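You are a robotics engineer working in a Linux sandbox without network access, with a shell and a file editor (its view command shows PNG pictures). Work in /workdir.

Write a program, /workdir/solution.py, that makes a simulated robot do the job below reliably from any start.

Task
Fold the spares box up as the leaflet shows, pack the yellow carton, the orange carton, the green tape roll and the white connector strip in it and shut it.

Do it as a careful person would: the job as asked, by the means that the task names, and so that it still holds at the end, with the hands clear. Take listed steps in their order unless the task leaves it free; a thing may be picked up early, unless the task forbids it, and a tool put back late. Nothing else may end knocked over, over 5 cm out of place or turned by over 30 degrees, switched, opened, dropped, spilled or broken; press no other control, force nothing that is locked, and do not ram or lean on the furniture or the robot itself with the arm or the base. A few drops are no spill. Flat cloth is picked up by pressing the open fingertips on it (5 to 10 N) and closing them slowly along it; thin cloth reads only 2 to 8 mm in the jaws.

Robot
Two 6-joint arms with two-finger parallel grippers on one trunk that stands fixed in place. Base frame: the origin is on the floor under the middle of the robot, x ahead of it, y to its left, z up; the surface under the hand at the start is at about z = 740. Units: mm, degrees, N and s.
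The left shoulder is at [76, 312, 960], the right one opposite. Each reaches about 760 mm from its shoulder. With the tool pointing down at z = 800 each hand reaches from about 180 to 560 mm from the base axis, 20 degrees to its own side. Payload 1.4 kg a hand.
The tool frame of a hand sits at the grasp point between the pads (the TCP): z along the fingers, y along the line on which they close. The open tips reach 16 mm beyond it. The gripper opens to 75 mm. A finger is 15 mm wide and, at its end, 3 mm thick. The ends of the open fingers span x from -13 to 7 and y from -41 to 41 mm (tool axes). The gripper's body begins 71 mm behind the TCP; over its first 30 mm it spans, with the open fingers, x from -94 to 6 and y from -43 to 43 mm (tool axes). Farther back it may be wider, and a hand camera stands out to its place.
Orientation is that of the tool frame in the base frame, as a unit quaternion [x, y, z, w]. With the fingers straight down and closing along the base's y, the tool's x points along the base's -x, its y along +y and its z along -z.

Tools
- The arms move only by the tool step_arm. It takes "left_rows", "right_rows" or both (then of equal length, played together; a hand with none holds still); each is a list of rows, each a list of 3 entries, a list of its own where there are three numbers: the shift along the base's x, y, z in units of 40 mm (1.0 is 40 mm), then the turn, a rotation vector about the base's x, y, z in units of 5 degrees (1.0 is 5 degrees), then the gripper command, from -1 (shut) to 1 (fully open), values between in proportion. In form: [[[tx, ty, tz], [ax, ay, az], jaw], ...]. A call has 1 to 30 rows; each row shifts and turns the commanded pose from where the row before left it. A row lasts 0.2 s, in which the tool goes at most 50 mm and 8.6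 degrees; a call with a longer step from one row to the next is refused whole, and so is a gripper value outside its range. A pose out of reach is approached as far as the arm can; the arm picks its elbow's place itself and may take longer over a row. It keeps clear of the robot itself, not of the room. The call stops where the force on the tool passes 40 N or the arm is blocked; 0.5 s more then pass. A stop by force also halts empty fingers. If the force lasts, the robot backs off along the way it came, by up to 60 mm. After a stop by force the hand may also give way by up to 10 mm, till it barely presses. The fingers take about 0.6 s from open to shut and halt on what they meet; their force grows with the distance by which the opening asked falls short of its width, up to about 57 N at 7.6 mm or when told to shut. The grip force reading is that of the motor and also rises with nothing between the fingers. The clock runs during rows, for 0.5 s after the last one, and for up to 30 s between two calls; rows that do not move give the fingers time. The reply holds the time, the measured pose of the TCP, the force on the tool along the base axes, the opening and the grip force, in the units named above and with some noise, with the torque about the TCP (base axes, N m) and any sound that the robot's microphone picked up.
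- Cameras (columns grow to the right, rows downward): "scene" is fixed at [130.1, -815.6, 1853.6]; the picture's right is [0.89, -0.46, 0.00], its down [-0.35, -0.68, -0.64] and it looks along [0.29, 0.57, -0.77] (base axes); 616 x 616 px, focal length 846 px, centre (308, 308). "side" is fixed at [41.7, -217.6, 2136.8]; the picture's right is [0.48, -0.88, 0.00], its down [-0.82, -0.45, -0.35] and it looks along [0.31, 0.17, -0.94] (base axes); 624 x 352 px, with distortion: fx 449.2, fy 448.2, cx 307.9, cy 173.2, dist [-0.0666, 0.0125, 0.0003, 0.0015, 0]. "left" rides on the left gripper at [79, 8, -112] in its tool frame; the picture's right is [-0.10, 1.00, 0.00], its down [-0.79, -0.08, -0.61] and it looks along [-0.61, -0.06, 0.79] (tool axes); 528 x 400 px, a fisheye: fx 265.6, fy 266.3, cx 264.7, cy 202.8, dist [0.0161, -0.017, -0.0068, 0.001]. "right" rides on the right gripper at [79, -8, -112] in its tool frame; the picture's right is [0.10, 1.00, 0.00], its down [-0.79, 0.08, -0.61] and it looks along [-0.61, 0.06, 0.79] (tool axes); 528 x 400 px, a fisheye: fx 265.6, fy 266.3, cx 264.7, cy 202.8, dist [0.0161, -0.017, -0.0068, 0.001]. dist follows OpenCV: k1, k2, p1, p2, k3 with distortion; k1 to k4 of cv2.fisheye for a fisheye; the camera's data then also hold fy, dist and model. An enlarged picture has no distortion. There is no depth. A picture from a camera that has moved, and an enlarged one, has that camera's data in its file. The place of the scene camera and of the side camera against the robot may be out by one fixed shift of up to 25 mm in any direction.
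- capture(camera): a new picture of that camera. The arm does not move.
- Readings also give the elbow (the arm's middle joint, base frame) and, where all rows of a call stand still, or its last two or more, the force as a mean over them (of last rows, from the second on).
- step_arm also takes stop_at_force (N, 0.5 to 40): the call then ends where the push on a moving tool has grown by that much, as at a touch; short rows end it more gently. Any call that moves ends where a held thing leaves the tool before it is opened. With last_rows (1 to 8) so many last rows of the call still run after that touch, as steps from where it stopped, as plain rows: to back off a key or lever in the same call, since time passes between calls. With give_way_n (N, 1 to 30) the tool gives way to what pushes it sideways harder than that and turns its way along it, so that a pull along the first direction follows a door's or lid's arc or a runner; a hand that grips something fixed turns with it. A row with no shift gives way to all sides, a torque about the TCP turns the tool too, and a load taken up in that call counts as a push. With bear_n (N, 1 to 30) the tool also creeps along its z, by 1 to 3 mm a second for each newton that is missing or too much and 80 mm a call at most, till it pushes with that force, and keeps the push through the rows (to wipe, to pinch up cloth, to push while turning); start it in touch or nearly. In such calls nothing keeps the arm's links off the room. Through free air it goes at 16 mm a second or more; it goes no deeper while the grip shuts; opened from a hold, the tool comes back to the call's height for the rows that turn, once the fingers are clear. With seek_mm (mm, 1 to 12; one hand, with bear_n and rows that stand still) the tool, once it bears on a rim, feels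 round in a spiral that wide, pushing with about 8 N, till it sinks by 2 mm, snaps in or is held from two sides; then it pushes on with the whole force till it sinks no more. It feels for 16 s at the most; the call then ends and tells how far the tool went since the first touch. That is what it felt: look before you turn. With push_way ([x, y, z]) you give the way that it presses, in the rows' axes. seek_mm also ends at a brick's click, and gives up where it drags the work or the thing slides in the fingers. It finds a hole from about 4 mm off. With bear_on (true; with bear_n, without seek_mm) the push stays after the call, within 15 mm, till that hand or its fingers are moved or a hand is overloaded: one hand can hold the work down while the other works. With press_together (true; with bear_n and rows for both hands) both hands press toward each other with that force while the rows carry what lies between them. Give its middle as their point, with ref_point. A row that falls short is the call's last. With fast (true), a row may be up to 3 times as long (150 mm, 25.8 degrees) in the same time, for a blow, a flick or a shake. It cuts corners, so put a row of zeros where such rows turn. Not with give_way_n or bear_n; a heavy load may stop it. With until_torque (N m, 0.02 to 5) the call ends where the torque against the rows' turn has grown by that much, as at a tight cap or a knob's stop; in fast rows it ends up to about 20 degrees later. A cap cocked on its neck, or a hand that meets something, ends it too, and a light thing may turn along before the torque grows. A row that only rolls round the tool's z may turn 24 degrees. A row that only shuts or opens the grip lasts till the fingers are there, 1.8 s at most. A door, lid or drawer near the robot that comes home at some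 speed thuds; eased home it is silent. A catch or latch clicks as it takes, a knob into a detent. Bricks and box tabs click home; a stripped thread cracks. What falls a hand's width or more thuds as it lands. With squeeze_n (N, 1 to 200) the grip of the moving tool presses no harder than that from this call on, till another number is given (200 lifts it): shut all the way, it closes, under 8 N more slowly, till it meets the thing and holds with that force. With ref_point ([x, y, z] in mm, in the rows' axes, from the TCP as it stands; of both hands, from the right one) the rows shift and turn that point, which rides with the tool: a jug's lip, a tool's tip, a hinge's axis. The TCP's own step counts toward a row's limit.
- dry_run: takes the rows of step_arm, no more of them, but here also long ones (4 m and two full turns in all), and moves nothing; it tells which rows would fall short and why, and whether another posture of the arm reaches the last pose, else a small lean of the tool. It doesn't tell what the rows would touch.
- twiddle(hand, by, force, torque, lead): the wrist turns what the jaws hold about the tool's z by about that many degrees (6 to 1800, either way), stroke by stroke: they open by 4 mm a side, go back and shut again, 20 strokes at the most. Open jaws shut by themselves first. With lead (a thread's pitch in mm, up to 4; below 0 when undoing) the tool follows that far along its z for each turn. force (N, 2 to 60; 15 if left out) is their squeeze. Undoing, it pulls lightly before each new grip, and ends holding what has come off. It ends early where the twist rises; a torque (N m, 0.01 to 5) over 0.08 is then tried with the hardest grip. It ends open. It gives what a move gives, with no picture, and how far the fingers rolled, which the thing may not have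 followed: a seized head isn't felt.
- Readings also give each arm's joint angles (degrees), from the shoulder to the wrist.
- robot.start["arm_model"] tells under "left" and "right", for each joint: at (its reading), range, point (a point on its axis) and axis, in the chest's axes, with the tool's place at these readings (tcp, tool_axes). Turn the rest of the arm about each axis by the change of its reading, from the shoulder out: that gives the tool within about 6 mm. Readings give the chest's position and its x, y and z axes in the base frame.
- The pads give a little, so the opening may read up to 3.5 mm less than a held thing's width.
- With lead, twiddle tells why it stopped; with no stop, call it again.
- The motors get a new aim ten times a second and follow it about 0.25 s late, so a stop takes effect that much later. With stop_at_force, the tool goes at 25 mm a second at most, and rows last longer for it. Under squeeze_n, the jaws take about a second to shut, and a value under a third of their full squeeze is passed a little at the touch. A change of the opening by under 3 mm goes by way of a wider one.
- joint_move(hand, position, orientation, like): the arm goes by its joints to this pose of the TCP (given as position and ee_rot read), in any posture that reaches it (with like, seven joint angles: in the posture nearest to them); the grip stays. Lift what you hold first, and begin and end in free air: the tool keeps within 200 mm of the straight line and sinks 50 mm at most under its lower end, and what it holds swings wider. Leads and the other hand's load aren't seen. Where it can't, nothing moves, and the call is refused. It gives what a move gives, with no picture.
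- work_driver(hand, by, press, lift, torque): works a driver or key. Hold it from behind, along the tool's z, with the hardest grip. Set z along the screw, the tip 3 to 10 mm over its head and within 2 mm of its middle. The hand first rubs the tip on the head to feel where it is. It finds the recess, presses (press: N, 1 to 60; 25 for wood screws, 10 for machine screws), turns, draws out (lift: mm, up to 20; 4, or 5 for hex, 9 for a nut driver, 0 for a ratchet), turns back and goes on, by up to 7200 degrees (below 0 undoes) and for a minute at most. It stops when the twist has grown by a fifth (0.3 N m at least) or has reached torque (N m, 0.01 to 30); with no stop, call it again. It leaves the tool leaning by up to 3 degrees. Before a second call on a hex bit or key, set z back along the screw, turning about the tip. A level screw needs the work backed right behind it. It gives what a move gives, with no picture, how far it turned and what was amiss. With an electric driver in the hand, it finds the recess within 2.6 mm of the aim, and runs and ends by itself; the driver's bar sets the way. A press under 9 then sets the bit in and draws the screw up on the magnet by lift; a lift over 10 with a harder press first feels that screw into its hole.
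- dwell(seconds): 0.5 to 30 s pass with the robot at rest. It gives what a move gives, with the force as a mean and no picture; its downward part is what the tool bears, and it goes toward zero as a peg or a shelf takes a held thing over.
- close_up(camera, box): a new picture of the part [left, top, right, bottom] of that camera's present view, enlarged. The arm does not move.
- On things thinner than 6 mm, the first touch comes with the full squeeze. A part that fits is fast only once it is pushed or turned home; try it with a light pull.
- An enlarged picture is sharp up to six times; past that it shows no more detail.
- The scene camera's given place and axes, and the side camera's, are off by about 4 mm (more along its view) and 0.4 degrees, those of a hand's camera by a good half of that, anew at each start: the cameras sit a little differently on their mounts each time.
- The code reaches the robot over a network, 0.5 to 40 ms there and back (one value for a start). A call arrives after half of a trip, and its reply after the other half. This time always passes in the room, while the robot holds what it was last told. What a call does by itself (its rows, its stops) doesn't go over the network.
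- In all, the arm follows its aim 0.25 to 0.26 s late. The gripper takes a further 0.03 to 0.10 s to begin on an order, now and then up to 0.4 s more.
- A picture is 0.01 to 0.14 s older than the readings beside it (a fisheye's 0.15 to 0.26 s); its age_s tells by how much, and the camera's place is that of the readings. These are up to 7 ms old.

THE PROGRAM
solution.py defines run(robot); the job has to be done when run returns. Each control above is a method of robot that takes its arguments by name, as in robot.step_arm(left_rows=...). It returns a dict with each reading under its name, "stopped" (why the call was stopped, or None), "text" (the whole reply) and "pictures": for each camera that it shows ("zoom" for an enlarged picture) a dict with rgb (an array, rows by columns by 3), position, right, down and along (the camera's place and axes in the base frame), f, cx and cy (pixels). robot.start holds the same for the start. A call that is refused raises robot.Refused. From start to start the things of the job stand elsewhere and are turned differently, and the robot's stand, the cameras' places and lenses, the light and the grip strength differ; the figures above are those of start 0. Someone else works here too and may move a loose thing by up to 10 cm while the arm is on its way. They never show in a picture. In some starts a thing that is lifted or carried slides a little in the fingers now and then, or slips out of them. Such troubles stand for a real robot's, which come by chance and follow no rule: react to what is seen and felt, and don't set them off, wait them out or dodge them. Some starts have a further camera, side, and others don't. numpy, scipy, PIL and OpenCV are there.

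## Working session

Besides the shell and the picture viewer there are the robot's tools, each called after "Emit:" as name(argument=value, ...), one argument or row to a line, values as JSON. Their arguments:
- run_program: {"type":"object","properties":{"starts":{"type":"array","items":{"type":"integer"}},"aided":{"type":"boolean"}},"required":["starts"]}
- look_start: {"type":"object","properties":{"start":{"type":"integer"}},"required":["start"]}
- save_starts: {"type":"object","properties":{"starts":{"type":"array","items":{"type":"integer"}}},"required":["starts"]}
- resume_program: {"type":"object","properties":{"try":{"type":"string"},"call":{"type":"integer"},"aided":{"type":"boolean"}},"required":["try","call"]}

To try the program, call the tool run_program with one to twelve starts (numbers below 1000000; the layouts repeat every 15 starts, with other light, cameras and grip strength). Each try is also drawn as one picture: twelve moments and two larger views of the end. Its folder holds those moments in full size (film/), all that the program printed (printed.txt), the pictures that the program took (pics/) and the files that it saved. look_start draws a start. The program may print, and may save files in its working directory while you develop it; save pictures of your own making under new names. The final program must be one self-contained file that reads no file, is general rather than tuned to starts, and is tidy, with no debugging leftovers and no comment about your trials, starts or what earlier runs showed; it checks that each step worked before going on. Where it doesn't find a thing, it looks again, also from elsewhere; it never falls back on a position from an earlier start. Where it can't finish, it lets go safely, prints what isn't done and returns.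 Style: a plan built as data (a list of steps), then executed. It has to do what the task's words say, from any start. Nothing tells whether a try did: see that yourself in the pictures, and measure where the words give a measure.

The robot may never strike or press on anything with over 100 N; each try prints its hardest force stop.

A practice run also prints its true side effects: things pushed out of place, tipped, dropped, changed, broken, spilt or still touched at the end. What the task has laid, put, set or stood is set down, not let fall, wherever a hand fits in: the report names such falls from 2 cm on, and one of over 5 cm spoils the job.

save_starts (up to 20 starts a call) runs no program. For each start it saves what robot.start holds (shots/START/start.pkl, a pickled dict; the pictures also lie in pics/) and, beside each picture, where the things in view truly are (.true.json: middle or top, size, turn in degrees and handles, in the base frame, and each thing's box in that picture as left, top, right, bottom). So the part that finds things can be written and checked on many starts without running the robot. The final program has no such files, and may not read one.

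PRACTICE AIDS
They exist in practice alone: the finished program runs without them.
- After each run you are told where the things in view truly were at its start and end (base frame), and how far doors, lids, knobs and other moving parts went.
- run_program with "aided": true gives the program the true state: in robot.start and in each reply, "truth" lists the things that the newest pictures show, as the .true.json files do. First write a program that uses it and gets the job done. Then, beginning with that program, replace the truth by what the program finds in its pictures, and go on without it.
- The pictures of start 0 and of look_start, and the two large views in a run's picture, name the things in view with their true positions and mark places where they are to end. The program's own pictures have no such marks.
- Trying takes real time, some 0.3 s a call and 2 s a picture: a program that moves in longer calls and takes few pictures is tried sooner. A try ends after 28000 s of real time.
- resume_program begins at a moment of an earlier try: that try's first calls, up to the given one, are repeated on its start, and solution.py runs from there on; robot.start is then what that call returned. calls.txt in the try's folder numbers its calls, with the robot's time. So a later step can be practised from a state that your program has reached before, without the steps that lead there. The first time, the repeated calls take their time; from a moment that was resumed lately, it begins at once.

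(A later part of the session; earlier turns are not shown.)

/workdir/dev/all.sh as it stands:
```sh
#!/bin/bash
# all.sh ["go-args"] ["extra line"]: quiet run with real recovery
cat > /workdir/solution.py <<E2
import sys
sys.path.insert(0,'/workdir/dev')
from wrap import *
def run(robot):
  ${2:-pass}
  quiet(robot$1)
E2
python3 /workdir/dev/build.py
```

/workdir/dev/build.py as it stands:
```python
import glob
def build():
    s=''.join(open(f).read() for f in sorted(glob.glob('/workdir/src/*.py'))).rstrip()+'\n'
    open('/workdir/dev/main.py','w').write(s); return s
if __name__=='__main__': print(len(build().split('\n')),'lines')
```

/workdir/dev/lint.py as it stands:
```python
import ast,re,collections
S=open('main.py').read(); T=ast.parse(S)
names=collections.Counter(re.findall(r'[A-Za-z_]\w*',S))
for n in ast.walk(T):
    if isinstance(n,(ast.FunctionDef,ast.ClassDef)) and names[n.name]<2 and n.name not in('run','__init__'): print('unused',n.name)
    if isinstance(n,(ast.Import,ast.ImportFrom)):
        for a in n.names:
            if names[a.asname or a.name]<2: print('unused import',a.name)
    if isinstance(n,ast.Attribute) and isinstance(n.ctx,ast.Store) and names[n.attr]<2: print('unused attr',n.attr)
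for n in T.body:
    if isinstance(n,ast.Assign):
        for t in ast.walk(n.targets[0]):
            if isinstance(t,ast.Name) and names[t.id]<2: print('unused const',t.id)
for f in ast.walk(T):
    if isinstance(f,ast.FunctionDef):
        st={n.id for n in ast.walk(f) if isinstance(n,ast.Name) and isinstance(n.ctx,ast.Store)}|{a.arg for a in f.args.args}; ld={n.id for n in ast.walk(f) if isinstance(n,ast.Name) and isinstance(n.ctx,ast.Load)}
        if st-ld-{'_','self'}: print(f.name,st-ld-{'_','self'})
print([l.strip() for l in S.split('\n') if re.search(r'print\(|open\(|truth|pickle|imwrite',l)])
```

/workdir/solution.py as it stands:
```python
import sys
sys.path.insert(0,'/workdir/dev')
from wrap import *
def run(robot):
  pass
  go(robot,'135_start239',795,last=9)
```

```bash
cat /workdir/src/60_cell.py
```

```text
# ---------------------------------------------------------------- the workplace

# A leg is a run of poses in the box frame, the options to move with, a pause after it, whether
# it is for the helping hand, the folds with which that hand then looks for the box, and by how much
# at most a pushing hand may fall short of the last pose.
Leg = namedtuple('Leg', 'poses options pause helping sees within', defaults=({}, 0, False, {}, math.inf))
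# A way is one manner of doing something; each hand's first pose in it lies in free air. It names
# the panels that may be touched, the angles that it should leave the folded panels at, those of
# the panels that move along, whether the other hand has to hold the blank down, and the angles
# that the panels spring back to if a click is due but is not heard.
Way = namedtuple('Way', 'merit legs touches folds moves held sprung', defaults=({}, {}, False, {}))
Choice = namedtuple('Choice', 'hand way hold')
SETTLE = -1
HOLD_FORCE = 14
HOLD_BEND = 6.5  # a resting joint that gives way much more than this counts as blocked


def manner(hand, way):
    """What ways have in common that go about the same fold in much the same posture."""
    return hand, *way.folds, len(way.legs), *np.rint(1.5 * way.legs[0].poses[0].rot[:2, 0])


class Cell:
    """The robot with all that it knows of the table."""

    def __init__(self, robot):
        self.robot = robot
        self.belief = Belief()
        self.arms = {hand: Arm(self, hand, robot.start) for hand in SIDE}
        self.table = None
        self.loose = {}  # places of the spares on the table
        self.packed = {}  # places of the spares in the box, in its frame
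        self.handled = set()  # the spares that a hand has had
        self.holder = None
        self.clicked = False  # whether the tabs have been heard to go home
        self.overviews = Counter()
        self.letdowns = Counter()  # how often each manner fell short
        self.in_work = ()  # panels that were handled and have not been seen since
        self.earlier = None  # the belief from before that, in case the handling came to nothing

    def call(self, name, **arguments):
        reply = getattr(self.robot, name)(**arguments)
        self.clicked |= bool(re.search('heard:.*click', reply['text']))
        if 'left_position' in reply:
            for arm in self.arms.values():
                arm.read(reply)
        return reply

    # ------------------------------------------------------------ looking

    def picture(self, hand):
        arm, picture = self.arms[hand], self.call('capture', camera=hand)['pictures'][hand]
        return View(picture, hand, arm.motors, arm.way, arm.gap)

    def note_spare(self, name, views, least):
        """Take a spare's place from the picture that shows it best. False if none shows it that well."""
        box = self.belief.place
        known = self.spares().get(name)
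        quality, place = max((found for view in views for found in find_spare(view, name)
                              if known is None or length((found[1] - known)[:2]) < 130),
                             key=lambda found: found[0], default=(0, box))
        within = (place - box) @ rz(box[2])
        inside = abs(within[:2]).max() < 80
        if quality < least or not (name in self.handled if inside else name not in self.packed):
            return False
        self.forget_spare(name)
        (self.packed if inside else self.loose)[name] = within if inside else place
        return True

    def note_spares(self, views):
        for name in SPARES:
            self.note_spare(name, views, 2.5 if name in self.missing() else 5)

    def missing(self):
        return [name for name in SPARES if name not in self.loose and name not in self.packed]

    def account_for_spares(self):
        if self.missing():
            raise Failed(f'the {self.missing()[0]} is not to be seen')

    def forget_spare(self, name):
        self.loose.pop(name, None)
        self.packed.pop(name, None)

    def look(self, hand, share=0.5):
        """Whether that share of the box's edges is found from where the hand is."""
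        view = self.picture(hand)
        matched = self.belief.update(view, share=share)
        if matched:
            self.note_spares([view])
        return matched

    def overview(self, hand):
        """Pictures of the hand's half of the table, from high above and each time from elsewhere."""
        aside, turned = ((0, 1), (-50, -1), (35, 0.4), (-25, -0.5))[self.overviews[hand] % 4]
        self.overviews[hand] += 1
        self.arms[OTHER[hand]].park()
        for x, y, roll in ((390, 440, 75), (400, 300, -70), (340, 200, 0), (380, 90, 70), (340, -10, -20)):
            point = np.array([x, (y + aside) * SIDE[hand], TABLE])
            pose = Pose(point, rz(bearing(hand, point) + roll * turned * SIDE[hand]) @ DOWN, JAW_OPEN)
            if self.arms[hand].visit(pose, 215, 200):
                yield self.picture(hand)
        self.arms[hand].park()

    def survey(self):
        """Find the flat blank and the spares, and map the table."""
        for arm in self.arms.values():
            arm.travel(arm.rest_pose(), 200)
        views = [view for hand in SIDE for view in self.overview(hand)]
        self.belief = find_blank(views)
        self.note_spares(views)
        self.account_for_spares()
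        self.table = Table(views, rim_points(self.belief.frames())
                           + [spare_rim(*spare) for spare in self.loose.items()])

    def viewpoints(self, hand, name):
        """Poses from which the hand's camera tells the panel's angle, the nearest first."""
        frames, rot = self.belief.frames(), self.arms[hand].goal.rot
        point, normal = rim_points(frames)[NUMBER[name]].mean(0), frames[0][NUMBER[name]][:, 2]
        inward = normal * (1, 1, 0) / max(length(normal[:2]), 0.1)
        offset = np.interp(atan(length(normal[:2]), normal[2]), (35, 75, 99, 100, 125), (-70, 70, 90, -70, 0))
        now = np.clip(wrap(atan(-rot[1, 0], -rot[0, 0]) - bearing(hand, point)), -100, 100)
        rolls = sorted((0, 45, -45, 90, -90), key=lambda roll: abs(abs(roll - now) - 50))
        for back, (roll, above) in itertools.product(range(0, 301, 60), zip((now, *rolls), (10, 30, 30, 50, 50, 70))):
            rot = rz(bearing(hand, point) + roll) @ DOWN
            shift = inward * (offset - 79 * inward @ rot[:, 0]) - back * rz(bearing(hand, point))[:, 0]
            with contextlib.suppress(Failed):
                pose = raised(hand, Pose(point + shift, rot, JAW_OPEN), self.safe_height() + above)
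                if ((pose.tip - point) @ rot[:, 0] > -40 and self.room_for(hand, pose) > 5
                        and self.arms[hand].route(pose, self.safe_height())):
                    yield pose

    def _sighted(self, hand):
        """The belief that agrees best with a clear picture of the panels in work."""
        name = self.in_work[-1] if self.in_work else 'base'
        for pose in itertools.islice(self.viewpoints(hand, name), 12):
            self.arms[hand].travel(pose)
            view = self.picture(hand)
            rivals = copy.deepcopy([self.belief, self.earlier])
            best = max((belief for belief in rivals if belief and belief.find_anew(view, self.in_work)),
                       key=lambda belief: belief.agreement(view) + 10 * (belief is rivals[0]), default=None)
            if best and best.shows(view, self.in_work):
                return best
        raise Failed(f'the {name} is not to be seen')

    def inspect(self, hand):
        """Find the box anew with the panels that were handled, and look again after a surprise."""
        if self.holder != OTHER[hand]:
            self.arms[OTHER[hand]].park()
        for _ in range(2):
            self.belief, self.earlier = self._sighted(hand), self.belief
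            if abs(self.belief.angles - self.earlier.angles).max() < 16:
                break
        self.earlier, self.in_work = None, ()

    def nearer_hand(self):
        return 'left' if self.belief.place[1] > 0 else 'right'

    def reassess(self):
        """See how the box stands after a mishap, with the nearer hand first."""
        hand = self.nearer_hand()
        try:
            self.inspect(hand)
        except Failed:
            self.arms[hand].park()
            self.inspect(OTHER[hand])

    # ------------------------------------------------------------ room to move

    def safe_height(self):
        if 'lid' in self.in_work:
            return 245
        return max(np.vstack(rim_points(self.belief.frames()))[:, 2].max() - TABLE, 35) + 40

    def room_for(self, hand, pose):
        """How far an arm on its way is from the robot itself and from tall things."""
        balls = pose_balls(hand, pose)
        return min(shelf_clearance(balls) + 2, clearance(balls, self.arms[OTHER[hand]].balls()) - 5,
                   self.table.clearance(balls) if self.table else math.inf)

    def clear_of_other(self, hand, balls):
        """Whether the balls of a hand keep well away from the other arm when that is parked."""
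        other = self.arms[OTHER[hand]]
        return clearance(balls, pose_balls(other.hand, other.rest_pose())) > 32

    def spares(self):
        """The places of all spares, loose or packed."""
        box = self.belief.place
        return {**self.loose, **{name: box + rz(box[2]) @ place for name, place in self.packed.items()}}

    def room_round(self, balls, spares):
        return min([self.table.clearance(balls)]
                   + [clearance(balls, spare_balls(*spare)) for spare in spares.items()])

    def with_box_at(self, place):
        """A copy of the workplace to plan with."""
        twin = copy.copy(self)
        twin.belief = copy.deepcopy(self.belief)
        twin.belief.expect_place(place, 0)
        return twin

    def _overhang(self, frames):
        """By how much the box hangs too far over the table's edge."""
        rims = rim_points(frames)
        return -min(self.table.margin(rims[NUMBER['base']]) + 10, self.table.margin(rims[NUMBER['lid']]) + 60)

    def _room_at(self, place):
        """Below zero, the box would meet something at that place or hang too far over the edge."""
        frames = panel_frames(place, self.belief.angles)
        points = np.pad(np.vstack(rim_points(frames)), ((0, 0), (0, 1)))
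        return min(self.room_round(points, self.loose) - 5, -self._overhang(frames))

    def sweep(self, hand, poses, frames, touches, need):
        """Least margin of the arm in the poses and the balls that it fills; None if too tight."""
        postures, least = [], 30
        for pose in poses:
            q, margin = inverse(hand, pose.tip, pose.rot)
            least = min(least, margin)
            if least < need:
                return None
            postures.append((q, pose.gap))
        balls = np.vstack([arm_balls(hand, *posture) for posture in postures])
        body = balls[balls[:, 3] > FINGER_BALLS[0, 3]]
        others = [name not in touches for name in PANELS]
        spares = {name: place for name, place in self.loose.items() if name not in touches}
        least = min(least, shelf_clearance(balls), self.room_round(balls, spares),
                    self.table.margin(balls[balls[:, 2] < TABLE + 9]) - 3,
                    (body[:, 2] - body[:, 3]).min() - TABLE,
                    panel_clearance(frames, body)[others].min() + 4,
                    (panel_clearance(frames, balls[balls[:, 2] > TABLE + 18])[others].min() - 3) * 2 + need)
        return (least, balls) if least >= need else None

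    def _holds(self, hand, place):
        """Poses in which shut fingers pin down a panel that lies flat."""
        rots, _ = self.belief.frames()
        spots = {'lid': ((0, 190), (0, 245), (55, 160), (-55, 160), (55, 260), (-55, 260)), 'base': ((0, 0),),
                 'front wall': ((0, -110),), 'inner wall': ((0, -160),)}
        for (lean, aside), name, roll in itertools.product(
                ((15, 0), (30, 0), (15, 25), (30, 25), (42, 0), (42, 20), (55, 0)), spots,
                (0, 85, -85)):
            for spot in spots[name] if rots[NUMBER[name]][2, 2] > cos(5) else ():
                tip = at_place(np.array([*spot, TABLE + CARD + 2]), place)
                yield Pose(tip, rz(bearing(hand, tip)) @ ry(-lean) @ rx(-aside * SIDE[hand])
                           @ rz(roll) @ DOWN, 0)

    def _rehearse(self, hand, way, place, frames, need):
        """Least margin of the way and the balls that its main hand fills; None if too tight."""
        sweeps, now = [], {}
        for helping, user in enumerate((hand, OTHER[hand])):
            legs = [leg for leg in way.legs if leg.helping == helping]
            if legs:
                now[user] = legs[0].poses[0]
                ends = [now[user]] + [leg.poses[-1] for leg in legs]
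                sweeps.append(self.sweep(user, (placed(pose, place) for pose in ends), frames,
                                         way.touches, need))
                if not sweeps[-1] or not self.can_leave(user, placed(now[user], place)):
                    return None
        for leg in way.legs if len(now) > 1 else ():
            now[OTHER[hand] if leg.helping else hand] = leg.poses[-1]
            if clearance(*(pose_balls(user, placed(now[user], place)) for user in SIDE)) < need:
                return None
        if any(inverse(OTHER[hand] if leg.helping else hand, *placed(pose, place)[:2])[1] < need - 2
               for leg in way.legs for pose in leg.poses[:-1]):
            return None
        return min(sweep[0] for sweep in sweeps), sweeps[0][1]

    def can_leave(self, hand, pose):
        with contextlib.suppress(Failed):
            return self.table.clearance(pose_balls(hand, raised(hand, pose, self.safe_height() + 10))) > 0
        return False

    def _best(self, ways, place, need):
        """The best choice of hand, way and hold with the box at that place, or None."""
        frames, found = panel_frames(place, self.belief.angles), []

        @functools.cache
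        def holds(hand):
            sweeps = ((pose, self.sweep(hand, [pose], frames, (), need + 4)) for pose in self._holds(hand, place))
            return [(pose, sweep[1], 30 + need) for pose, sweep in sweeps
                    if sweep and self.clear_of_other(hand, sweep[1])]

        for hand, way in itertools.product(SIDE, ways):
            sweep = self._rehearse(hand, way, place, frames, need)
            if sweep:
                cost = 20 * (hand == self.holder) + max(12, way.merit / 5) * self.letdowns[manner(hand, way)]
                found.append((way.merit + sweep[0] - cost, hand, way, sweep[1]))
        for _, hand, way, balls in sorted(found, key=lambda entry: -entry[0]):
            other = self.arms[OTHER[hand]]
            if not way.held:
                return Choice(hand, way, None)
            present = [(other.goal, other.balls(), 25)] if self.holder == other.hand else []
            for hold, filled, room in present + holds(other.hand):
                if (clearance(balls, filled) > room
                        and panel_clearance(frames, filled)[[NUMBER[name] for name in way.folds]].min() > 40):
                    return Choice(hand, way, hold)
        return None

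    # ------------------------------------------------------------ acting on the box

    def hold(self, hand, pose):
        arm = self.arms[hand]
        arm.travel(pose._replace(tip=pose.tip + 12 * UP))
        give = abs(joint_torques(forward(hand, arm.motors), pose.tip, UP) / JOINT_STIFFNESS).max()
        arm.work(pose, pose._replace(force=-min(HOLD_FORCE, HOLD_BEND / give) * UP), speed=15)
        self.holder = hand

    def let_go(self):
        if self.holder:
            arm, self.holder = self.arms[self.holder], None
            light = arm.goal._replace(force=np.zeros(3))
            arm.work(light, light._replace(tip=light.tip + 25 * UP), speed=40)
            arm.park()

    def park(self):
        """Take both hands away, the holding one last."""
        for hand in sorted(SIDE, key=lambda hand: hand == self.holder):
            if hand == self.holder:
                self.let_go()
            self.arms[hand].park()

    def approach(self, choice):
        """Bring the hands into place. False if the box turns out to be elsewhere."""
        arm, other = self.arms[choice.hand], self.arms[OTHER[choice.hand]]
        place = self.belief.place
        if choice.hold is not other.goal:
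            if self.holder or choice.hold:
                self.arms[OTHER[self.holder or other.hand]].park()
            self.let_go()
            if choice.hold:
                self.hold(other.hand, choice.hold)
            else:
                other.park()
        self.belief.expect_place(place, 5)
        firsts = {other if leg.helping else arm: leg.poses[0] for leg in reversed(choice.way.legs)}
        if other in firsts:
            arm.park()
        for (user, pose), share in zip(firsts.items(), (0.5, 0.25)):
            user.travel(placed(pose, place))
            if not self.look(user.hand, share):
                self.in_work = tuple(choice.way.folds)
                self.inspect(user.hand)
                return False
        return length((self.belief.place - place) * (1, 1, 3)) < 20

    def follow(self, hand, legs, place):
        for leg in legs:
            arm = self.arms[OTHER[hand] if leg.helping else hand]
            move = arm.drive if 'most' in leg.options else arm.move if 'jolts' in leg.options else arm.work
            move(*(placed(pose, place) for pose in leg.poses), **leg.options)
            if (arm.goal.tip - arm.pose().tip) @ arm.goal.force / max(length(arm.goal.force), 1) > leg.within:
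                raise Failed('the card does not give way')
            if leg.pause == SETTLE:
                arm.settle()
            elif leg.pause:
                self.call('dwell', seconds=leg.pause)
            if leg.sees:
                self.belief.expect_place(place, 8)
                for name, angle in leg.sees.items():
                    self.belief.expect_angle(name, angle, 5)
                if not self.look(arm.hand):
                    raise Failed('the box does not stand as it should')
                place = self.belief.place

    def _carry_out(self, choice, goal=None):
        """Go the chosen way and see what came of it. False if the box was not where it was thought."""
        hand, way, _ = choice
        self.letdowns[manner(hand, way)] += 1
        if not self.approach(choice):
            self.letdowns[manner(hand, way)] -= 0.5
            return False
        self.in_work, self.earlier = tuple(way.folds), copy.deepcopy(self.belief)
        try:
            self.follow(hand, way.legs, self.belief.place)
        finally:
            outcome = way.sprung if way.sprung and not self.clicked else {**way.moves, **way.folds}
            for name, angle in outcome.items():
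                spread = np.clip(abs(angle - self.earlier.angle(name)), 4, 10)
                self.belief.expect_angle(name, angle, spread)
                self.earlier.expect_angle(name, self.earlier.angle(name), spread)
            if goal is not None:
                self.belief.expect_place(goal, 8)
        enough = {name: max(self.belief.bend(name) - 12, self.earlier.bend(name) + 2) for name in way.folds}
        self.inspect(hand)
        self.letdowns[manner(hand, way)] -= all(self.belief.bend(name) > enough[name] for name in enough)
        return True

    def perform(self, ways):
        """Do one of the ways, first moving the box if none is open. False if there is no place for it."""
        for _ in range(6):
            choice = self._best(ways, self.belief.place, 5)
            if ((choice is None or self._overhang(self.belief.frames()) > 12)
                    and self.slide_box(lambda place: self._best(ways, place, 10))):
                continue
            if choice is None or self._carry_out(choice):
                return choice is not None
        raise Failed('the box does not come within reach')

    def slide_box(self, suits, turn_by=48):
        """Slide the box to the nearest place that suits, turning it that far at most. False if there is none."""
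        start = self.belief.place
        if not slide_ways(self.belief, start):
            return False
        tightest = min(0, self._room_at(start) - 3)
        steps = itertools.product(range(-160, 101, 20), range(-300, 301, 30), range(-turn_by, turn_by + 1, 8))
        for step in sorted(filter(any, steps), key=lambda step: length(np.multiply(step, (1, 1, 2.5)))):
            goal = start + step
            if (self._room_at(goal) >= 0 and suits(goal)
                    and all(self._room_at(place) >= tightest for place in np.linspace(start, goal, 8))):
                choice = self._best(slide_ways(self.belief, goal), start, 4)
                if choice:
                    self._carry_out(choice, goal)
                    return True
        return False
```

```bash
cat /workdir/src/70_folds.py
```

```text
# ---------------------------------------------------------------- ways to fold

SIDES = ['left side', 'right side']
EARS = ['left front ear', 'right front ear', 'left back ear', 'right back ear']
WINGS = ['left lid wing', 'right lid wing']
FRONT = ['front wall', 'wall top', 'inner wall', *EARS[:2]]
LID = ['back wall', 'lid', 'lid flap', *WINGS]
SIZE = {'left side': 48, 'right side': 48, 'left lid wing': 40.5, 'right lid wing': 40.5,
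        'lid flap': 39, 'inner wall': 45.3, 'front wall': 56}
PRESS = 19
CREEP = 12  # seconds for which a fold is held so that it sets


def springs_back_to(angle):
    return 0.62 * angle - 4


class Site:
    """Frame on the table under a crease: x outward across it, y along it, z up."""

    def __init__(self, name, facing, along=0, lean=0):
        panel = PANELS[name]
        self.axes = rz(atan(*panel.outward[::-1]))
        self.origin = np.array([*panel.crease, 0]) + self.axes[:, 1] * along
        self.facing, self.lean = facing, lean

    def pose(self, out, up, tilt, gap, shift=0, press=0, at=0):
        """The hand with its jaws across the crease and its top leaning outward by tilt.

        The point (out, up) lies on the line of the fingertips, shift outward of their middle;
        the hand presses down on the point of that line that lies at outward of their middle.
        """
        rot = self.axes @ ry(tilt) @ rx(self.lean) @ rz(-90 * self.facing) @ DOWN
        tip = self.origin + self.axes @ [out, 0, up] - rot[:, 1] * self.facing * shift
        return Pose(tip, rot, gap, -press * UP, np.array([0, at * self.facing, 0.0]))

    def pinning(self, pin, roll, gap, press=PRESS, up=2):
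        """The inner fingertip stands so far inside the crease and the hand rolls inward on it."""
        return self.pose(-pin, up, -roll, gap, -gap / 2, press, -gap / 2)

    def swung(self, pose, angle):
        """The pose folded up about the crease."""
        rot, pivot = turn(-self.axes[:, 1] * angle), self.origin + UP * CARD / 2
        return pose._replace(tip=pivot + rot @ (pose.tip - pivot), rot=rot @ pose.rot)


def lift_edge(site, size, angle, roll):
    """Pinch a low panel between its edge and its crease and roll it up.

    The outer fingertip stays on the table until the inner one has slid to the crease.
    """
    span = size * cos(angle)

    def beyond(out, up, tilt, gap=JAW_OPEN, press=0):
        return site.pose(span + out, up, tilt, gap, gap / 2, press)

    clear = 5 + angle / 10
    gaps = np.arange(span + 3, JAW_OPEN - 2.5, 3.2)[::-1]
    slide = [beyond(np.interp(gap, (62 - angle / 2, JAW_OPEN), (-4, clear)), -1, atan(CARD, gap),
                    gap, 13) for gap in gaps]
    pinch = [beyond(-4, -1, tilt, span + 1, press) for tilt, press in ((3, 15), (2, 17), (0.5, PRESS))]
    pinch += [site.pinning(0, part, span - 2, PRESS * min(1, 1.4 - part / 80))
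              for part in (2, 5, 8, *range(12, roll, 5), roll)]
    pinch = [pose._replace(gap=span - 12) for pose in pinch]
    opening = [site.pinning(0, min(roll, part), gap, 6) for part, gap in
               zip(np.linspace(roll, 36, 5), np.linspace(span - 2, size + 14, 5))]
    return [Leg([beyond(clear, 16 + size * sin(angle), 4), beyond(clear, 4, 4)], {}, SETTLE),
            Leg([beyond(clear, -1, 3.5), beyond(clear, -1, 2.5, press=13)] + slide,
                {'speed': 12, **FULL}),
            *(Leg(pinch[part], {'squeeze_n': 16}) for part in np.s_[:3, 3:5, 5:7, 7:9]),
            Leg(pinch[9:], {'squeeze_n': 16}, CREEP / 2),
            Leg(opening + [site.pinning(pin, min(roll, 36) * part, size + 14, 0, up)
                           for pin, part, up in ((1, 1, 8), (22, 0.8, 45))])]


def face_grip(site, size, angle, tilt):
    """Legs that take a raised panel flat between the pads, and the poses of that grip."""
    depth = min((size * sin(angle) - 2 - 13 * sin(abs(site.lean))) / cos(tilt), size - 15)
    skew = depth * cos(angle + tilt) / sin(angle + tilt)
    clear = np.interp(angle, (15, 60), (5, 18))

    def at(fold, lean, gap, deeper=0, shift=0, press=0):
        return site.pose(size * cos(fold) - (depth + deeper) * sin(lean),
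                         size * sin(fold) + CARD / 2 - (depth + deeper) * cos(lean),
                         lean, gap, shift, press)

    def gripping(fold, gap=0, press=0, drawn=False):
        return at(fold, 90 - fold, gap, -depth - 14 if drawn else 0, 0, press)

    wide = skew + clear + 18
    shut = [at(angle, tilt, gap, 1, max(skew / 2, gap / 2 - clear * gap / wide))
            for gap in [*np.linspace(wide, 0, 6), 0, 0]]
    return [Leg([at(angle, tilt, wide, deeper, wide / 2 - clear) for deeper in (-depth - 16, -depth - 6)],
                {}, SETTLE),
            Leg(shut + [gripping(90 - tilt)], {'speed': 40, **FULL})], gripping


def bend_over(site, size, angle, tilt, roll):
    """Grip a raised panel and bend it past upright."""
    legs, gripping = face_grip(site, size, angle, tilt)
    rest = max(angle, springs_back_to(90 + roll)) + 8
    return legs + [
        Leg([gripping(fold, press=5) for fold in np.linspace(90 - tilt, 90 + roll, 10)[1:]],
            {'speed': 40}, CREEP),
        Leg([gripping(fold, press=2) for fold in np.linspace(90 + roll, rest, 6)]
            + [gripping(rest, gap) for gap in (5, 10, 20, 40)] + [gripping(rest, 40, drawn=True)])]


def press_over(site, size, angle, fold, slope):
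    """Lay a steep panel over with a face of the shut fingers that flattens to the slope on the way.

    At first the face slides up along the panel's edge, so that friction helps to raise it.
    """
    upright, corner = (np.interp(abs(site.facing), (1, 1.5, 2), values) for values in ((82, 53, 45), (3, 8, 10)))
    near, rest = min(fold - 24, 132), springs_back_to(fold) + 12

    def at(bend, beside=0, above=0):
        face = np.interp(bend, (105, 140), (60, slope))
        slant, reach = min(face, 180 - bend), np.interp(bend, (50, 100), (27, 15))
        return site.pose(size * cos(bend) + reach * cos(slant) + corner + beside,
                         size * sin(bend) - reach * sin(slant) + 7 * sin(abs(site.lean)) + above, face - upright, 0)

    def pushing(bend):
        way = site.axes @ [-sin(min(bend, 147)), 0, cos(min(bend, 147))]
        return at(bend)._replace(force=way * np.interp(bend - angle, (0, 45, 75), (0, 3.3, 5)))

    return [Leg([at(angle, 8, above) for above in (45, 12)], {'speed': 70}, SETTLE),
            Leg([at(angle, 8)] + [pushing(bend) for bend in np.linspace(angle, near, 10)], {'speed': 30, **FULL}),
            Leg([pushing(near + (fold - near) * part) for part in (0.1, 0.4, 0.7, 0.9, 1)],
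                {'speed': 30, 'most': 3}, CREEP),
            Leg([at(*values) for values in np.linspace((fold, 0, 0), (rest, 0, 8), 5)] + [at(rest, 5, 40)],
                {'speed': 60})]


def raise_ways(belief, name, fold):
    """Ways to bring a side, wing, flap or wall further toward the given fold."""
    size, angle, ways = SIZE[name], belief.angle(name), []
    spread = 18 if 'wing' in name or 'wall' in name else 45
    carried = [other for other in PANELS if _hangs_on(other, name)]

    def offer(reached, cost, legs, held=False):
        if springs_back_to(reached) > angle + 4 or reached >= fold:
            ways.append(Way(3 * min(reached, fold) - cost - abs(along) / 10, legs, carried,
                            {name: springs_back_to(reached)}, held=held))

    for facing, along in itertools.product((1, -1), (0, spread, -spread)):
        for roll in (26, 32, 40, 48, 56) if angle < 45 else ():
            offer(angle + roll, 0, lift_edge(Site(name, facing, along), size, max(angle, 0), roll))
        tilts = {min(limit, max(0, slope - angle)) for slope in (52, 65, 85) for limit in (8, 50)}
        rolls = {min(roll, fold - 90) for roll in (5, 25, 45, 62)}
        for lean in (0, 22, -22) if fold > 90 else ():
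            site = Site(name, facing, along, lean)
            for tilt, roll in itertools.product(tilts, rolls):
                if angle < 50 and angle + tilt > 51 and size * sin(angle) > 8 + abs(lean) / 3:
                    offer(90 + roll, (abs(lean) - tilt) / 2, bend_over(site, size, angle, tilt, roll))
    for facing, along, lean, slope in itertools.product((2, 1.5, -1.5, 1, -1), (0, spread, -spread), (0, 22, -22),
                                                        (30, 42) if angle > 46 else ()):
        site = Site(name, facing, along, lean)
        offer(fold, abs(lean) + slope - 30, press_over(site, size, angle, fold, slope), True)
    return ways


def wing_ways(belief, name):
    """A wing should end leaning in a little, so it is pressed further down only if less was too little."""
    return raise_ways(belief, name, np.interp(belief.angle(name), (78, 82, 89), (157, 162, 159)))


def ear_ways(belief, name):
    """Ways to take an ear between the pads and turn it about its crease."""
    panel, ways = PANELS[name], []
    side, angle = panel.parent, belief.angle(name)
    upward = np.array([np.sign(panel.crease[0]), 0, 0])
    outward = np.array([*panel.outward, 0.0])

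    def at(fold, lean, gap, height=24, skew=0):
        angles = belief.angles
        angles[[NUMBER[side], NUMBER[name]]] = lean, fold
        rots, shifts = panel_frames((0, 0, 0), angles)
        rot, shift = rots[NUMBER[name]], shifts[NUMBER[name]] - TABLE * UP
        point = (np.array([PANELS[side].crease[0], panel.crease[1], 0]) + upward * height
                 + outward * (35 + 8 * facing))
        axes = np.array([outward * facing, np.cross(outward * facing, upward), -upward]).T
        return Pose(rot @ point + shift, rot @ turn(crease_axis(panel) * skew) @ axes, gap)

    for facing, skew, lean, top in itertools.product((1, -1), (0, 25), (82, 92), (135, 148)[:1 + ('back' in name)]):
        first, rest = angle + skew, springs_back_to(top)
        shut = [at(angle + skew * part, lean, 40 * (1 - part), 24, skew * (1 - part))
                for part in (0.25, 0.5, 0.75, 1, 1, 1)]
        if rest > angle + 5:
            ways.append(Way(2 * (top - 135) - skew / 5 - lean / 2, [
                Leg([at(angle, lean, 40, height, skew) for height in (62, 24)], {'speed': 60}),
                Leg(shut + [at(fold, 88, 0) for fold in np.linspace(first, (first + top) / 2, 6)], FULL),
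                Leg([at(fold, 88, 0) for fold in np.linspace((first + top) / 2, top + 4, 6)], {}, CREEP),
                Leg([at(fold, 88, 0) for fold in np.linspace(top, rest + 12, 5)]
                    + [at(rest + 5, 86, gap) for gap in (8, 16, 30, 40)] + [at(rest + 5, lean, 40, 66)])],
                [name, side], {name: rest}, {side: belief.angle(side)}, True))
    return ways


def front_wall_ways(belief, name):
    """Ways to grip the inner wall and swing the front wall up by it."""
    start, angle, ways = belief.angle(name), belief.bend('inner wall'), []
    for facing, tilt, bend in itertools.product((1, -1), (50, 40, 30), (40, 25, 10)):
        wall = Site(name, facing)
        legs, gripping = face_grip(Site('inner wall', facing), SIZE['inner wall'], angle, tilt)
        legs = [leg._replace(poses=[wall.swung(pose, start) for pose in leg.poses]) for leg in legs]
        ways.append(Way(tilt + bend / 2, legs + [
            Leg([wall.swung(gripping(inner)._replace(force=-3 * wall.axes[:, 0] - UP), fold)
                 for fold, inner in np.linspace((start, 90 - tilt), (92, bend), 12)], {'most': 8}, CREEP),
            Leg([wall.swung(gripping(inner), fold) for fold, inner in np.linspace((92, bend), (58, 32), 5)]
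                + [wall.swung(gripping(32, *values), 58) for values in ((5,), (15,), (40,), (40, 0, True))])],
            FRONT, {name: 52, 'inner wall': 30}, held=True))
    return ways


def wall_top_ways(belief, name):
    """Ways to break the wall top's first crease while the pads hold its second one flat."""
    wall, ways = belief.angle('front wall'), []
    for facing, roll in itertools.product((1, -1), (55, 48, 40)):
        site, last = Site('front wall', facing, 18 * facing), min(60, roll + 10)

        def at(fold, roll, gap, shift=0, radius=46, above=0, press=0):
            return site.pose(radius * cos(fold) - above * sin(roll),
                             radius * sin(fold) + CARD / 2 + above * cos(roll), -roll, gap, shift, press)

        grip = [at(wall + (78 - wall) * part, -12, 50 * (1 - part), -14 * (1 - part))
                ._replace(force=-1.8 * part * site.axes[:, 0]) for part in (0, 0.2, 0.4, 0.6, 0.8, 1, 1, 1)]
        bend = [at(fold, part, 0, 0, 47.5, press=3)
                for fold, part in zip(np.linspace(78, last, 10), np.linspace(-12, roll, 10))]
        back = [at(last, part, 0, 0, 48) for part in np.linspace(roll, 24, 4)]
        ways.append(Way(roll, [
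            Leg([at(wall, -5, 50, -14, above=72), at(wall, -5, 50, -14, above=62)], {}, SETTLE),
            Leg(grip, {'speed': 50, **FULL}),
            Leg(bend[:5], {'most': 14}),
            Leg(bend[5:], {'most': 14}, CREEP),
            Leg(back + [at(last, 24, gap, 0, 48, above) for gap, above in ((6, 0), (16, 3), (40, 12), (40, 66))])],
            FRONT, {name: 24}, {'front wall': wall, 'wall top': 37}, True))
    return ways


def inner_wall_ways(belief, name):
    """Ways to press the inner wall down over the ears, pinch it upright and push its tabs home.

    The pinch leans inward, which lifts the tabs as they slide over the base. For the last push
    the hand leans along the wall, so that the edge of its body bears on the wall top.
    """
    wall, start, ways = belief.angle(name), belief.bend('inner wall'), []
    for facing, lean in itertools.product((1, -1), (8, 18, 0)):
        site = Site(name, facing, 55 * facing)

        def at(out, up, gap=68, press=0, tilt=lean):
            return site.pose(out, up, tilt, gap, -gap / 2, press, -gap / 2)

        def on_face(fold, bend, above=0):
            out, up = (48.5 * f(fold) + 7 * f(fold + 0.7 * bend) + 36 * f(fold + bend)
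                       + (CARD / 2 + above) * f(fold + bend - 90) for f in (cos, sin))
            return at(out, up + CARD / 2)

        def astride(aside, up, press, gap=4):
            pose = Site(name, facing, 55 * facing, aside * facing).pose(-3, up, -press / 8, gap, 0, press)
            return pose._replace(lever=PALM)

        push = [on_face(*angles) for angles in np.linspace((wall, start), (72, start + 8), 4)]
        over = [at(*values) for values in ((-23, 74, 68, 0), (-28, 68, 68, 1), (-31, 62, 68, 1), (-33, 56, 68, 2),
                                           (-34, 50, 68, 2), (-34, 44, 62, 3), (-33, 38, 54, 3), (-32, 32, 44, 3),
                                           (-29, 26, 34, 3))]
        ways.append(Way(-abs(lean - 8), [
            Leg([on_face(wall, start, above) for above in (40, 12)], {'speed': 60}, SETTLE),
            Leg(push + [pose for pose in over if pose.tip[2] < push[-1].tip[2]],
                {'speed': 40, 'most': 8, **FULL}, within=14),
            Leg([at(-27, 20, 33, 3, -4), at(-23, 14, 32, 3, -13)]),
            Leg([at(out, 13, gap, 5, -13) for out, gap in ((-18, 24), (-13, 16), (-8, 8), (-8, 4), (-8, 4))],
                {'squeeze_n': 40}),
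            Leg([astride(0, 12, 2)], {'squeeze_n': 9}),
            Leg([astride(15, 10, 0), astride(26, 13, 8), astride(26, 13, 17)]),
            *(Leg([astride(26, 13, 22)] * 3 + [astride(26, 13, 22, 13)], {'jolts': 2, 'squeeze_n': squeeze}, 3)
              for squeeze in (9, 30)),
            Leg([astride(20, 13, 0, 13), site.pose(-3.5, 25, 0, 40), site.pose(-3.5, 70, 0, 40)], FULL)],
            FRONT + SIDES + ['base'], {name: 89.5, 'inner wall': 92},
            {'wall top': 87, **dict.fromkeys(SIDES + EARS[:2], 89)}, True, dict(zip(FRONT, (52, 48, 62)))))
    return ways


def wall_grips():
    """Pairs of legs with which the helping hand takes hold of a finished wall and leaves it."""
    for facing, side in itertools.product((1, -1), (1, -1)):
        for site, out in ((Site('front wall', facing, 40 * side), -3.5),
                          (Site('right side' if side > 0 else 'left side', facing, -25 * side, 22 * side), 0)):
            def leg(*values):
                poses = [site.pose(out, 29, 0, gap, 0, press) for _, gap, press in values]
                return Leg([drawn_back(pose, drawn) for pose, (drawn, _, _) in zip(poses, values)],
                           {'speed': 60, **FULL}, 0, True)

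            yield (leg((55, 34, 0), (0, 34, 0), (0, 18, 0), *[(0, 0, 0)] * 3, (0, 0, 6)),
                   leg((0, 0, 0), (0, 18, 0), (0, 34, 0), (55, 34, 0)))


def back_wall_ways(belief, name):
    """Ways to swing the lid up by a wing, so that its creases are broken and it stays off the table."""
    start, ways = (belief.angle('back wall'), belief.angle(name)), []
    for side, facing, lean, lift in itertools.product((1, -1), (1, -1), (48, 36, 12), (72, 62, 55)):
        if facing != side and lean > 12:
            continue
        angle, wing = belief.angle(WINGS[side > 0]) + 2, Site(WINGS[side > 0], facing, -10 * side, -lean * side)

        def at(fold, bend, gap=0, drawn=0):
            pose = drawn_back(wing.pose(18 * cos(angle), 18 * sin(angle) + CARD / 2, 90 - angle, gap), drawn)
            return Site('back wall', 1).swung(Site('lid', 1).swung(pose, bend), fold)

        bent, rest = (lift - 26, 28), (springs_back_to(lift) - 12, 12)
        legs = [Leg([at(*start, 30, drawn) for drawn in (75, 55)], {}, SETTLE),
                Leg([at(*start, gap) for gap in (30, 20, 10, 0, 0, 0)], {'speed': 60, **FULL}),
                Leg([at(*angles) for angles in np.linspace(start, (lift, 0), 7)], {'most': 5}, CREEP),
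                Leg([at(*angles) for angles in np.linspace((lift, 0), bent, 4)], {'most': 5}, CREEP / 2),
                Leg([at(*angles) for angles in np.linspace(bent, rest, 4)]
                    + [at(*rest, gap) for gap in (6, 18, 30)] + [at(*rest, 30, 70)], {'speed': 70})]
        ways += [Way(lift - lean / 5 + (angle - 95) / 2, [grip, *legs, leave], LID + FRONT + SIDES,
                     {'back wall': 18, name: 8}) for grip, leave in wall_grips()]
    return ways


def lid_ways(belief, name):
    """Ways to push the lid over from behind while the helping hand holds the box and tucks the flap.

    The push begins at the lid's crease and only ever slides away from it, so that the back wall
    is upright when the wings go in. The lower finger backs that wall up, also against the tuck.
    """
    wall, lid, ways = belief.angle('back wall'), belief.angle(name), []
    for facing, front_facing, tilt in itertools.product((1, -1), (1, -1), (54, 47, 40)):
        hinge, front = Site('back wall', facing), Site('front wall', front_facing)

        def at(fold, bend, reach, gap=0, above=0, press=0):
            above += (153 - reach) * math.tan(np.clip(98 - tilt - fold - bend, 0, 50) * RAD)
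            out, up = (48.2 * f(fold) + reach * f(fold + bend) + (2 + above) * f(fold + bend - 90)
                       for f in (cos, sin))
            return hinge.pose(out, max(up + CARD / 2, 6), tilt, gap, -gap / 2, press, -gap / 2)

        def run(first, last, count):
            return [at(*values) for values in np.linspace(first, last, count)]

        def astride(fold, bend, above=0, press=0):
            gap = np.interp(bend, (30, 52, 62, 80), (13 / cos(tilt), 26 / cos(tilt), 74, 42 / sin(tilt)))
            return at(fold, bend, (gap * cos(tilt) - 4) / sin(bend), gap, above, press)

        def on_top(out, up, lean=32, gap=0, press=0):
            return front.pose(out, up, lean, gap, 0, press)

        def tuck(rise, flap, beyond=0):
            return front.pose(153.3 * cos(rise) + 26 * cos(flap - rise) - 161.6 - beyond,
                              153.3 * sin(rise) - 26 * sin(flap - rise) + 49.6, 44 - rise, 40, 20, 0, 20)

        leaning, bend = np.multiply((0.56, 0.44), 123 - tilt), np.clip(lid + 4, 30, 56)
        lifting = run((wall, lid, 125), (*leaning, 115), 5) if wall + lid < 108 - tilt else []
        under = at(wall, lid, 125, above=10) if lifting else at(*leaning, 18, above=8)
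        raising = [Leg(lifting + [at(*leaning, 18)], {'speed': 70}),
                   Leg(run((*leaning, 18), (92, 28, 18), 6), {'speed': 30, 'most': 5}, CREEP)]
        if wall > 38:
            under, raising = astride(wall, bend, 12), []
        ways.append(Way(tilt / 2, [
            Leg([on_top(-3.5, 100), on_top(-3.5, 60)], {}, SETTLE, True),
            Leg([on_top(-3.5, 53), on_top(-3.5, 52, press=12)], {'speed': 15}, 0, True),
            Leg([under._replace(tip=under.tip + step) for step in ((0, 50, 80), (0, 50, 0), 0)]),
            *raising,
            Leg([astride(max(wall, 48), bend, 6)], {'speed': 60}),
            Leg([astride(fold, bend) for fold in (60, 72, 84, 92, 92)], {'speed': 30, 'most': 5}),
            Leg([astride(91, angle) for angle in np.linspace(bend, 62, 7)], {'speed': 25, 'most': 6}, within=8),
            Leg([astride(90, 62, press=1.5)]),
            Leg([on_top(-3.5, 52), on_top(-3.5, 62), on_top(50, 75), on_top(60, 130, 20, 40),
                 on_top(20, 165, 5, 40)], {}, 0, True, {'back wall': 89, 'lid': 60}),
            Leg([tuck(40, 50), tuck(33, 50)], {'speed': 50}, SETTLE, True),
            Leg([tuck(28, 62), tuck(27, 80)], {'speed': 30}, 0, True),
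            Leg([astride(94, 62)]),
            Leg([tuck(*values) for values in ((27, 96, 3), (26, 112, 7), (24, 122, 10), (20, 122, 10), (15, 122, 10),
                                              (10, 116, 8), (6, 112, 7))], {'speed': 30, 'most': 5}, 0, True),
            Leg([astride(90, 83), astride(90, 84, press=4)], {'speed': 40}),
            Leg([tuck(11, 104), tuck(12, 60), on_top(-5, 90, 25, 40), on_top(-18, 90, -3, 22)], {'speed': 50}, 0, True),
            Leg([on_top(-18, 52, -3, 22), on_top(-18, 51, -3, 22, 7)], {'speed': 25}, 2 * CREEP, True),
            Leg([astride(90, 88), drawn_back(astride(90, 88), 70)], {'speed': 40}),
            Leg([on_top(-18, 52, -3, 22), on_top(-18, 110, -3, 22)], {'speed': 40}, 0, True)],
            LID + FRONT, {'back wall': 88, name: 93}, {'lid flap': 85, **dict.fromkeys(WINGS + EARS[2:], 90)}))
    return ways


def slide_ways(belief, goal):
    """Ways to slide the box to a place by a standing side."""
    start, ways = belief.place, []
    step = np.r_[(rz(-start[2]) @ (goal - start))[:2], goal[2] - start[2]]

    def along_the_way(pose, part=1.0):
        pose = placed(pose, step * part)
        return pose._replace(tip=pose.tip - TABLE * UP)

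    for name, facing, along in itertools.product(('left side', 'right side'), (1, -1), (0, 35, -35)):
        angle, site = belief.angle(name), Site(name, facing, along)
        for lean in (max(angle, 75), 90) if angle > 55 else ():
            def at(radius, gap):
                return site.pose(radius * cos(lean), radius * sin(lean) + 1.4, 90 - lean, gap)
            ways.append(Way(20 - abs(along) / 10 - abs(lean - angle) / 3, [
                Leg([at(64, 44), at(27, 44)], {'speed': 60}),
                Leg([at(27, gap) for gap in (30, 20, 10, 0, 0, 0)]
                    + [along_the_way(at(28, 0), part) for part in np.linspace(0, 1, 8)],
                    {'speed': 70, 'spin': 20, **FULL}),
                Leg([along_the_way(at(*values)) for values in ((28, 10), (28, 44), (64, 44))])],
                [name], moves={name: angle}))
    return ways
```

```bash
cd /workdir/runs; sed -n 12,42p 128_start232/trace.txt | cut -c1-200; grep -c FAILED 118_*/trace.txt 119_*/trace.txt 125_*/trace.txt 128_*/trace.txt | grep -v ":0"; grep -h FAILED 125_*/trace.txt 128_*/trace.txt | sed -E 's/FAILED at [0-9]+//' | sort | uniq -c | sort -rn
```

```text
{'y': '551,172,166', 'o': '506,290,91', 'g': '352,122,112', 'w': '616,114,162'}
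CK 26 step 0
[r rs m163]    !! 38 row 8 (right): the arm was blocked (hand on something outside) 
      lag r 1,6,3,15,2,-4 mm -97,0,-102 q -1,46,131,-51,108,99 g36/36
   !! 41 row 2 (right): the arm was blocked (hand on something outside) 
      lag r 0,3,2,14,1,-3 mm -76,0,-80 q -1,45,129,-46,108,100 g37/36
   !! 43 row 2 (right): the arm was blocked (hand on something outside) 
      lag r 0,4,2,10,-1,-3 mm -65,3,-77 q -1,46,130,-50,107,99 g37/36
50   r g51/0N(0,-3,-3) rs0 | g49/14N(-4,-1,-2) rs3 | g49/14N(-7,-2,-4) rs8 | g48/12N(-8,-1,-4) rs16 | g38/0N(-13,-3,-7) rs7 | g36/0N(-7,0,-13) rs7 | g62/0N(1,0,0) rs7
53 seen 490,-247,-22 /483,-247,-21 t0 rs=24/7 [71.5 74.5]
[r rs m234]    !! 65 row 8 (right): the arm was blocked (hand on something outside) 
      lag r 0,5,4,14,0,-4 mm -102,1,-102 q 0,46,131,-51,110,100 g32/32
   !! 67 row 2 (right): the arm was blocked (hand on something outside) 
      lag r 0,1,3,11,-1,-1 mm -61,2,-61 q 0,46,131,-50,109,101 g31/32
   !! 70 row 3 (right): the arm was blocked (hand on something outside) 
      lag r 0,3,1,14,-2,-3 mm -67,9,-74 q 0,46,131,-50,110,99 g32/32
   !! 73 row 2 (right): the arm was blocked (hand on something outside) 
      lag r 0,3,1,13,-2,-2 mm -65,2,-72 q 0,46,131,-50,110,101 g31/32
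   !! 76 row 2 (right): the arm was blocked (hand on something outside) 
      lag r 0,3,2,13,-2,-3 mm -67,9,-74 q 0,46,131,-50,110,99 g31/32
   !! 79 row 2 (right): the arm was blocked (hand on something outside) 
      lag r 0,3,2,13,-1,-1 mm -66,3,-72 q 0,46,131,-49,109,100 g32/32
79   r g47/0N(9,-3,-1) rs2 | g32/0N(3,-2,-2) rs2 | g32/0N(1,-2,-4) rs2 | g32/0N(-1,-2,-6) rs2 | g31/0N(-4,-2,-9) rs3

FAILED at 79 the right hand met too much force
88 seen 476,-246,-23 /472,-244,-22 t0 rs=7/5 [125.  147.2]
[r rs m184] 105   r g50/0N(-1,-2,-2) rs7 | g45/12N(-5,-1,-1) rs10 | g45/12N(-8,-1,-3) rs16 | g45/11N(-10,-1,-4) rs22 | g45/9N(-13,-1,-6) rs32 | g44/10N(-10,1,-7) rs69 | g62/0N(5,3,4) rs35
108 seen 482,-242,-23 /477,-242,-22 t0 rs=32/35 [78. 81.]
[r rs m261] 124   r g44/0N(0,0,-2) rs40 | g30/2N(-8,1,-1) rs56 | g29/4N(-11,1,-4) rs62 | g29/2N(-12,1,-5) rs69 | g29/0N(-16,0,-8) rs79 | g28/0N(-11,2,-11) rs111 | g62/0N(5,2,4) rs61
127 seen 485,-241,-24 /482,-242,-23 t0 rs=62/61 [136.5 158.5]
[r rs m450 held] 144   r g0/0N(-10,-6,-11) rs136 | g0/0N(1,-5,2)F-2,2,-3 rs141 | g0/0N(-2,0,-9) rs84
118_start60/trace.txt:1
118_start64/trace.txt:4
118_start74/trace.txt:2
119_start77/trace.txt:1
119_start81/trace.txt:1
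119_start83/trace.txt:7
125_start212/trace.txt:5
125_start213/trace.txt:5
125_start214/trace.txt:5
125_start222/trace.txt:1
125_start224/trace.txt:6
128_start230/trace.txt:2
128_start232/trace.txt:1
128_start233/trace.txt:1
128_start239/trace.txt:6
     10  no hand can take the white connector strip
     10  no hand can take the orange carton
      5  the box does not stand as it should
      3  the right lid wing does not stay folded
      2  the right hand met too much force
      1  the left lid wing does not stay folded
      1  [527. 106. 759.] is out of the right hand's reach
```

```bash
cd /workdir/dev && rm -rf /tmp/src_bak12 && cp -r ../src /tmp/src_bak12 && ./all.sh && python3 lint.py; df -h /workdir | tail -1
```

```text
2236 lines
remoteness {'_angle'}
['"""Move to the best of many random guesses, so that the fit starts near the truth."""', "print(f'Stopped because {reason}. Not done:', '; '.join(left.task for left in PLAN[number:]))", "print('The box is folded, packed and shut.')"]
/dev/vda        252G   14G   68G  18% /
```

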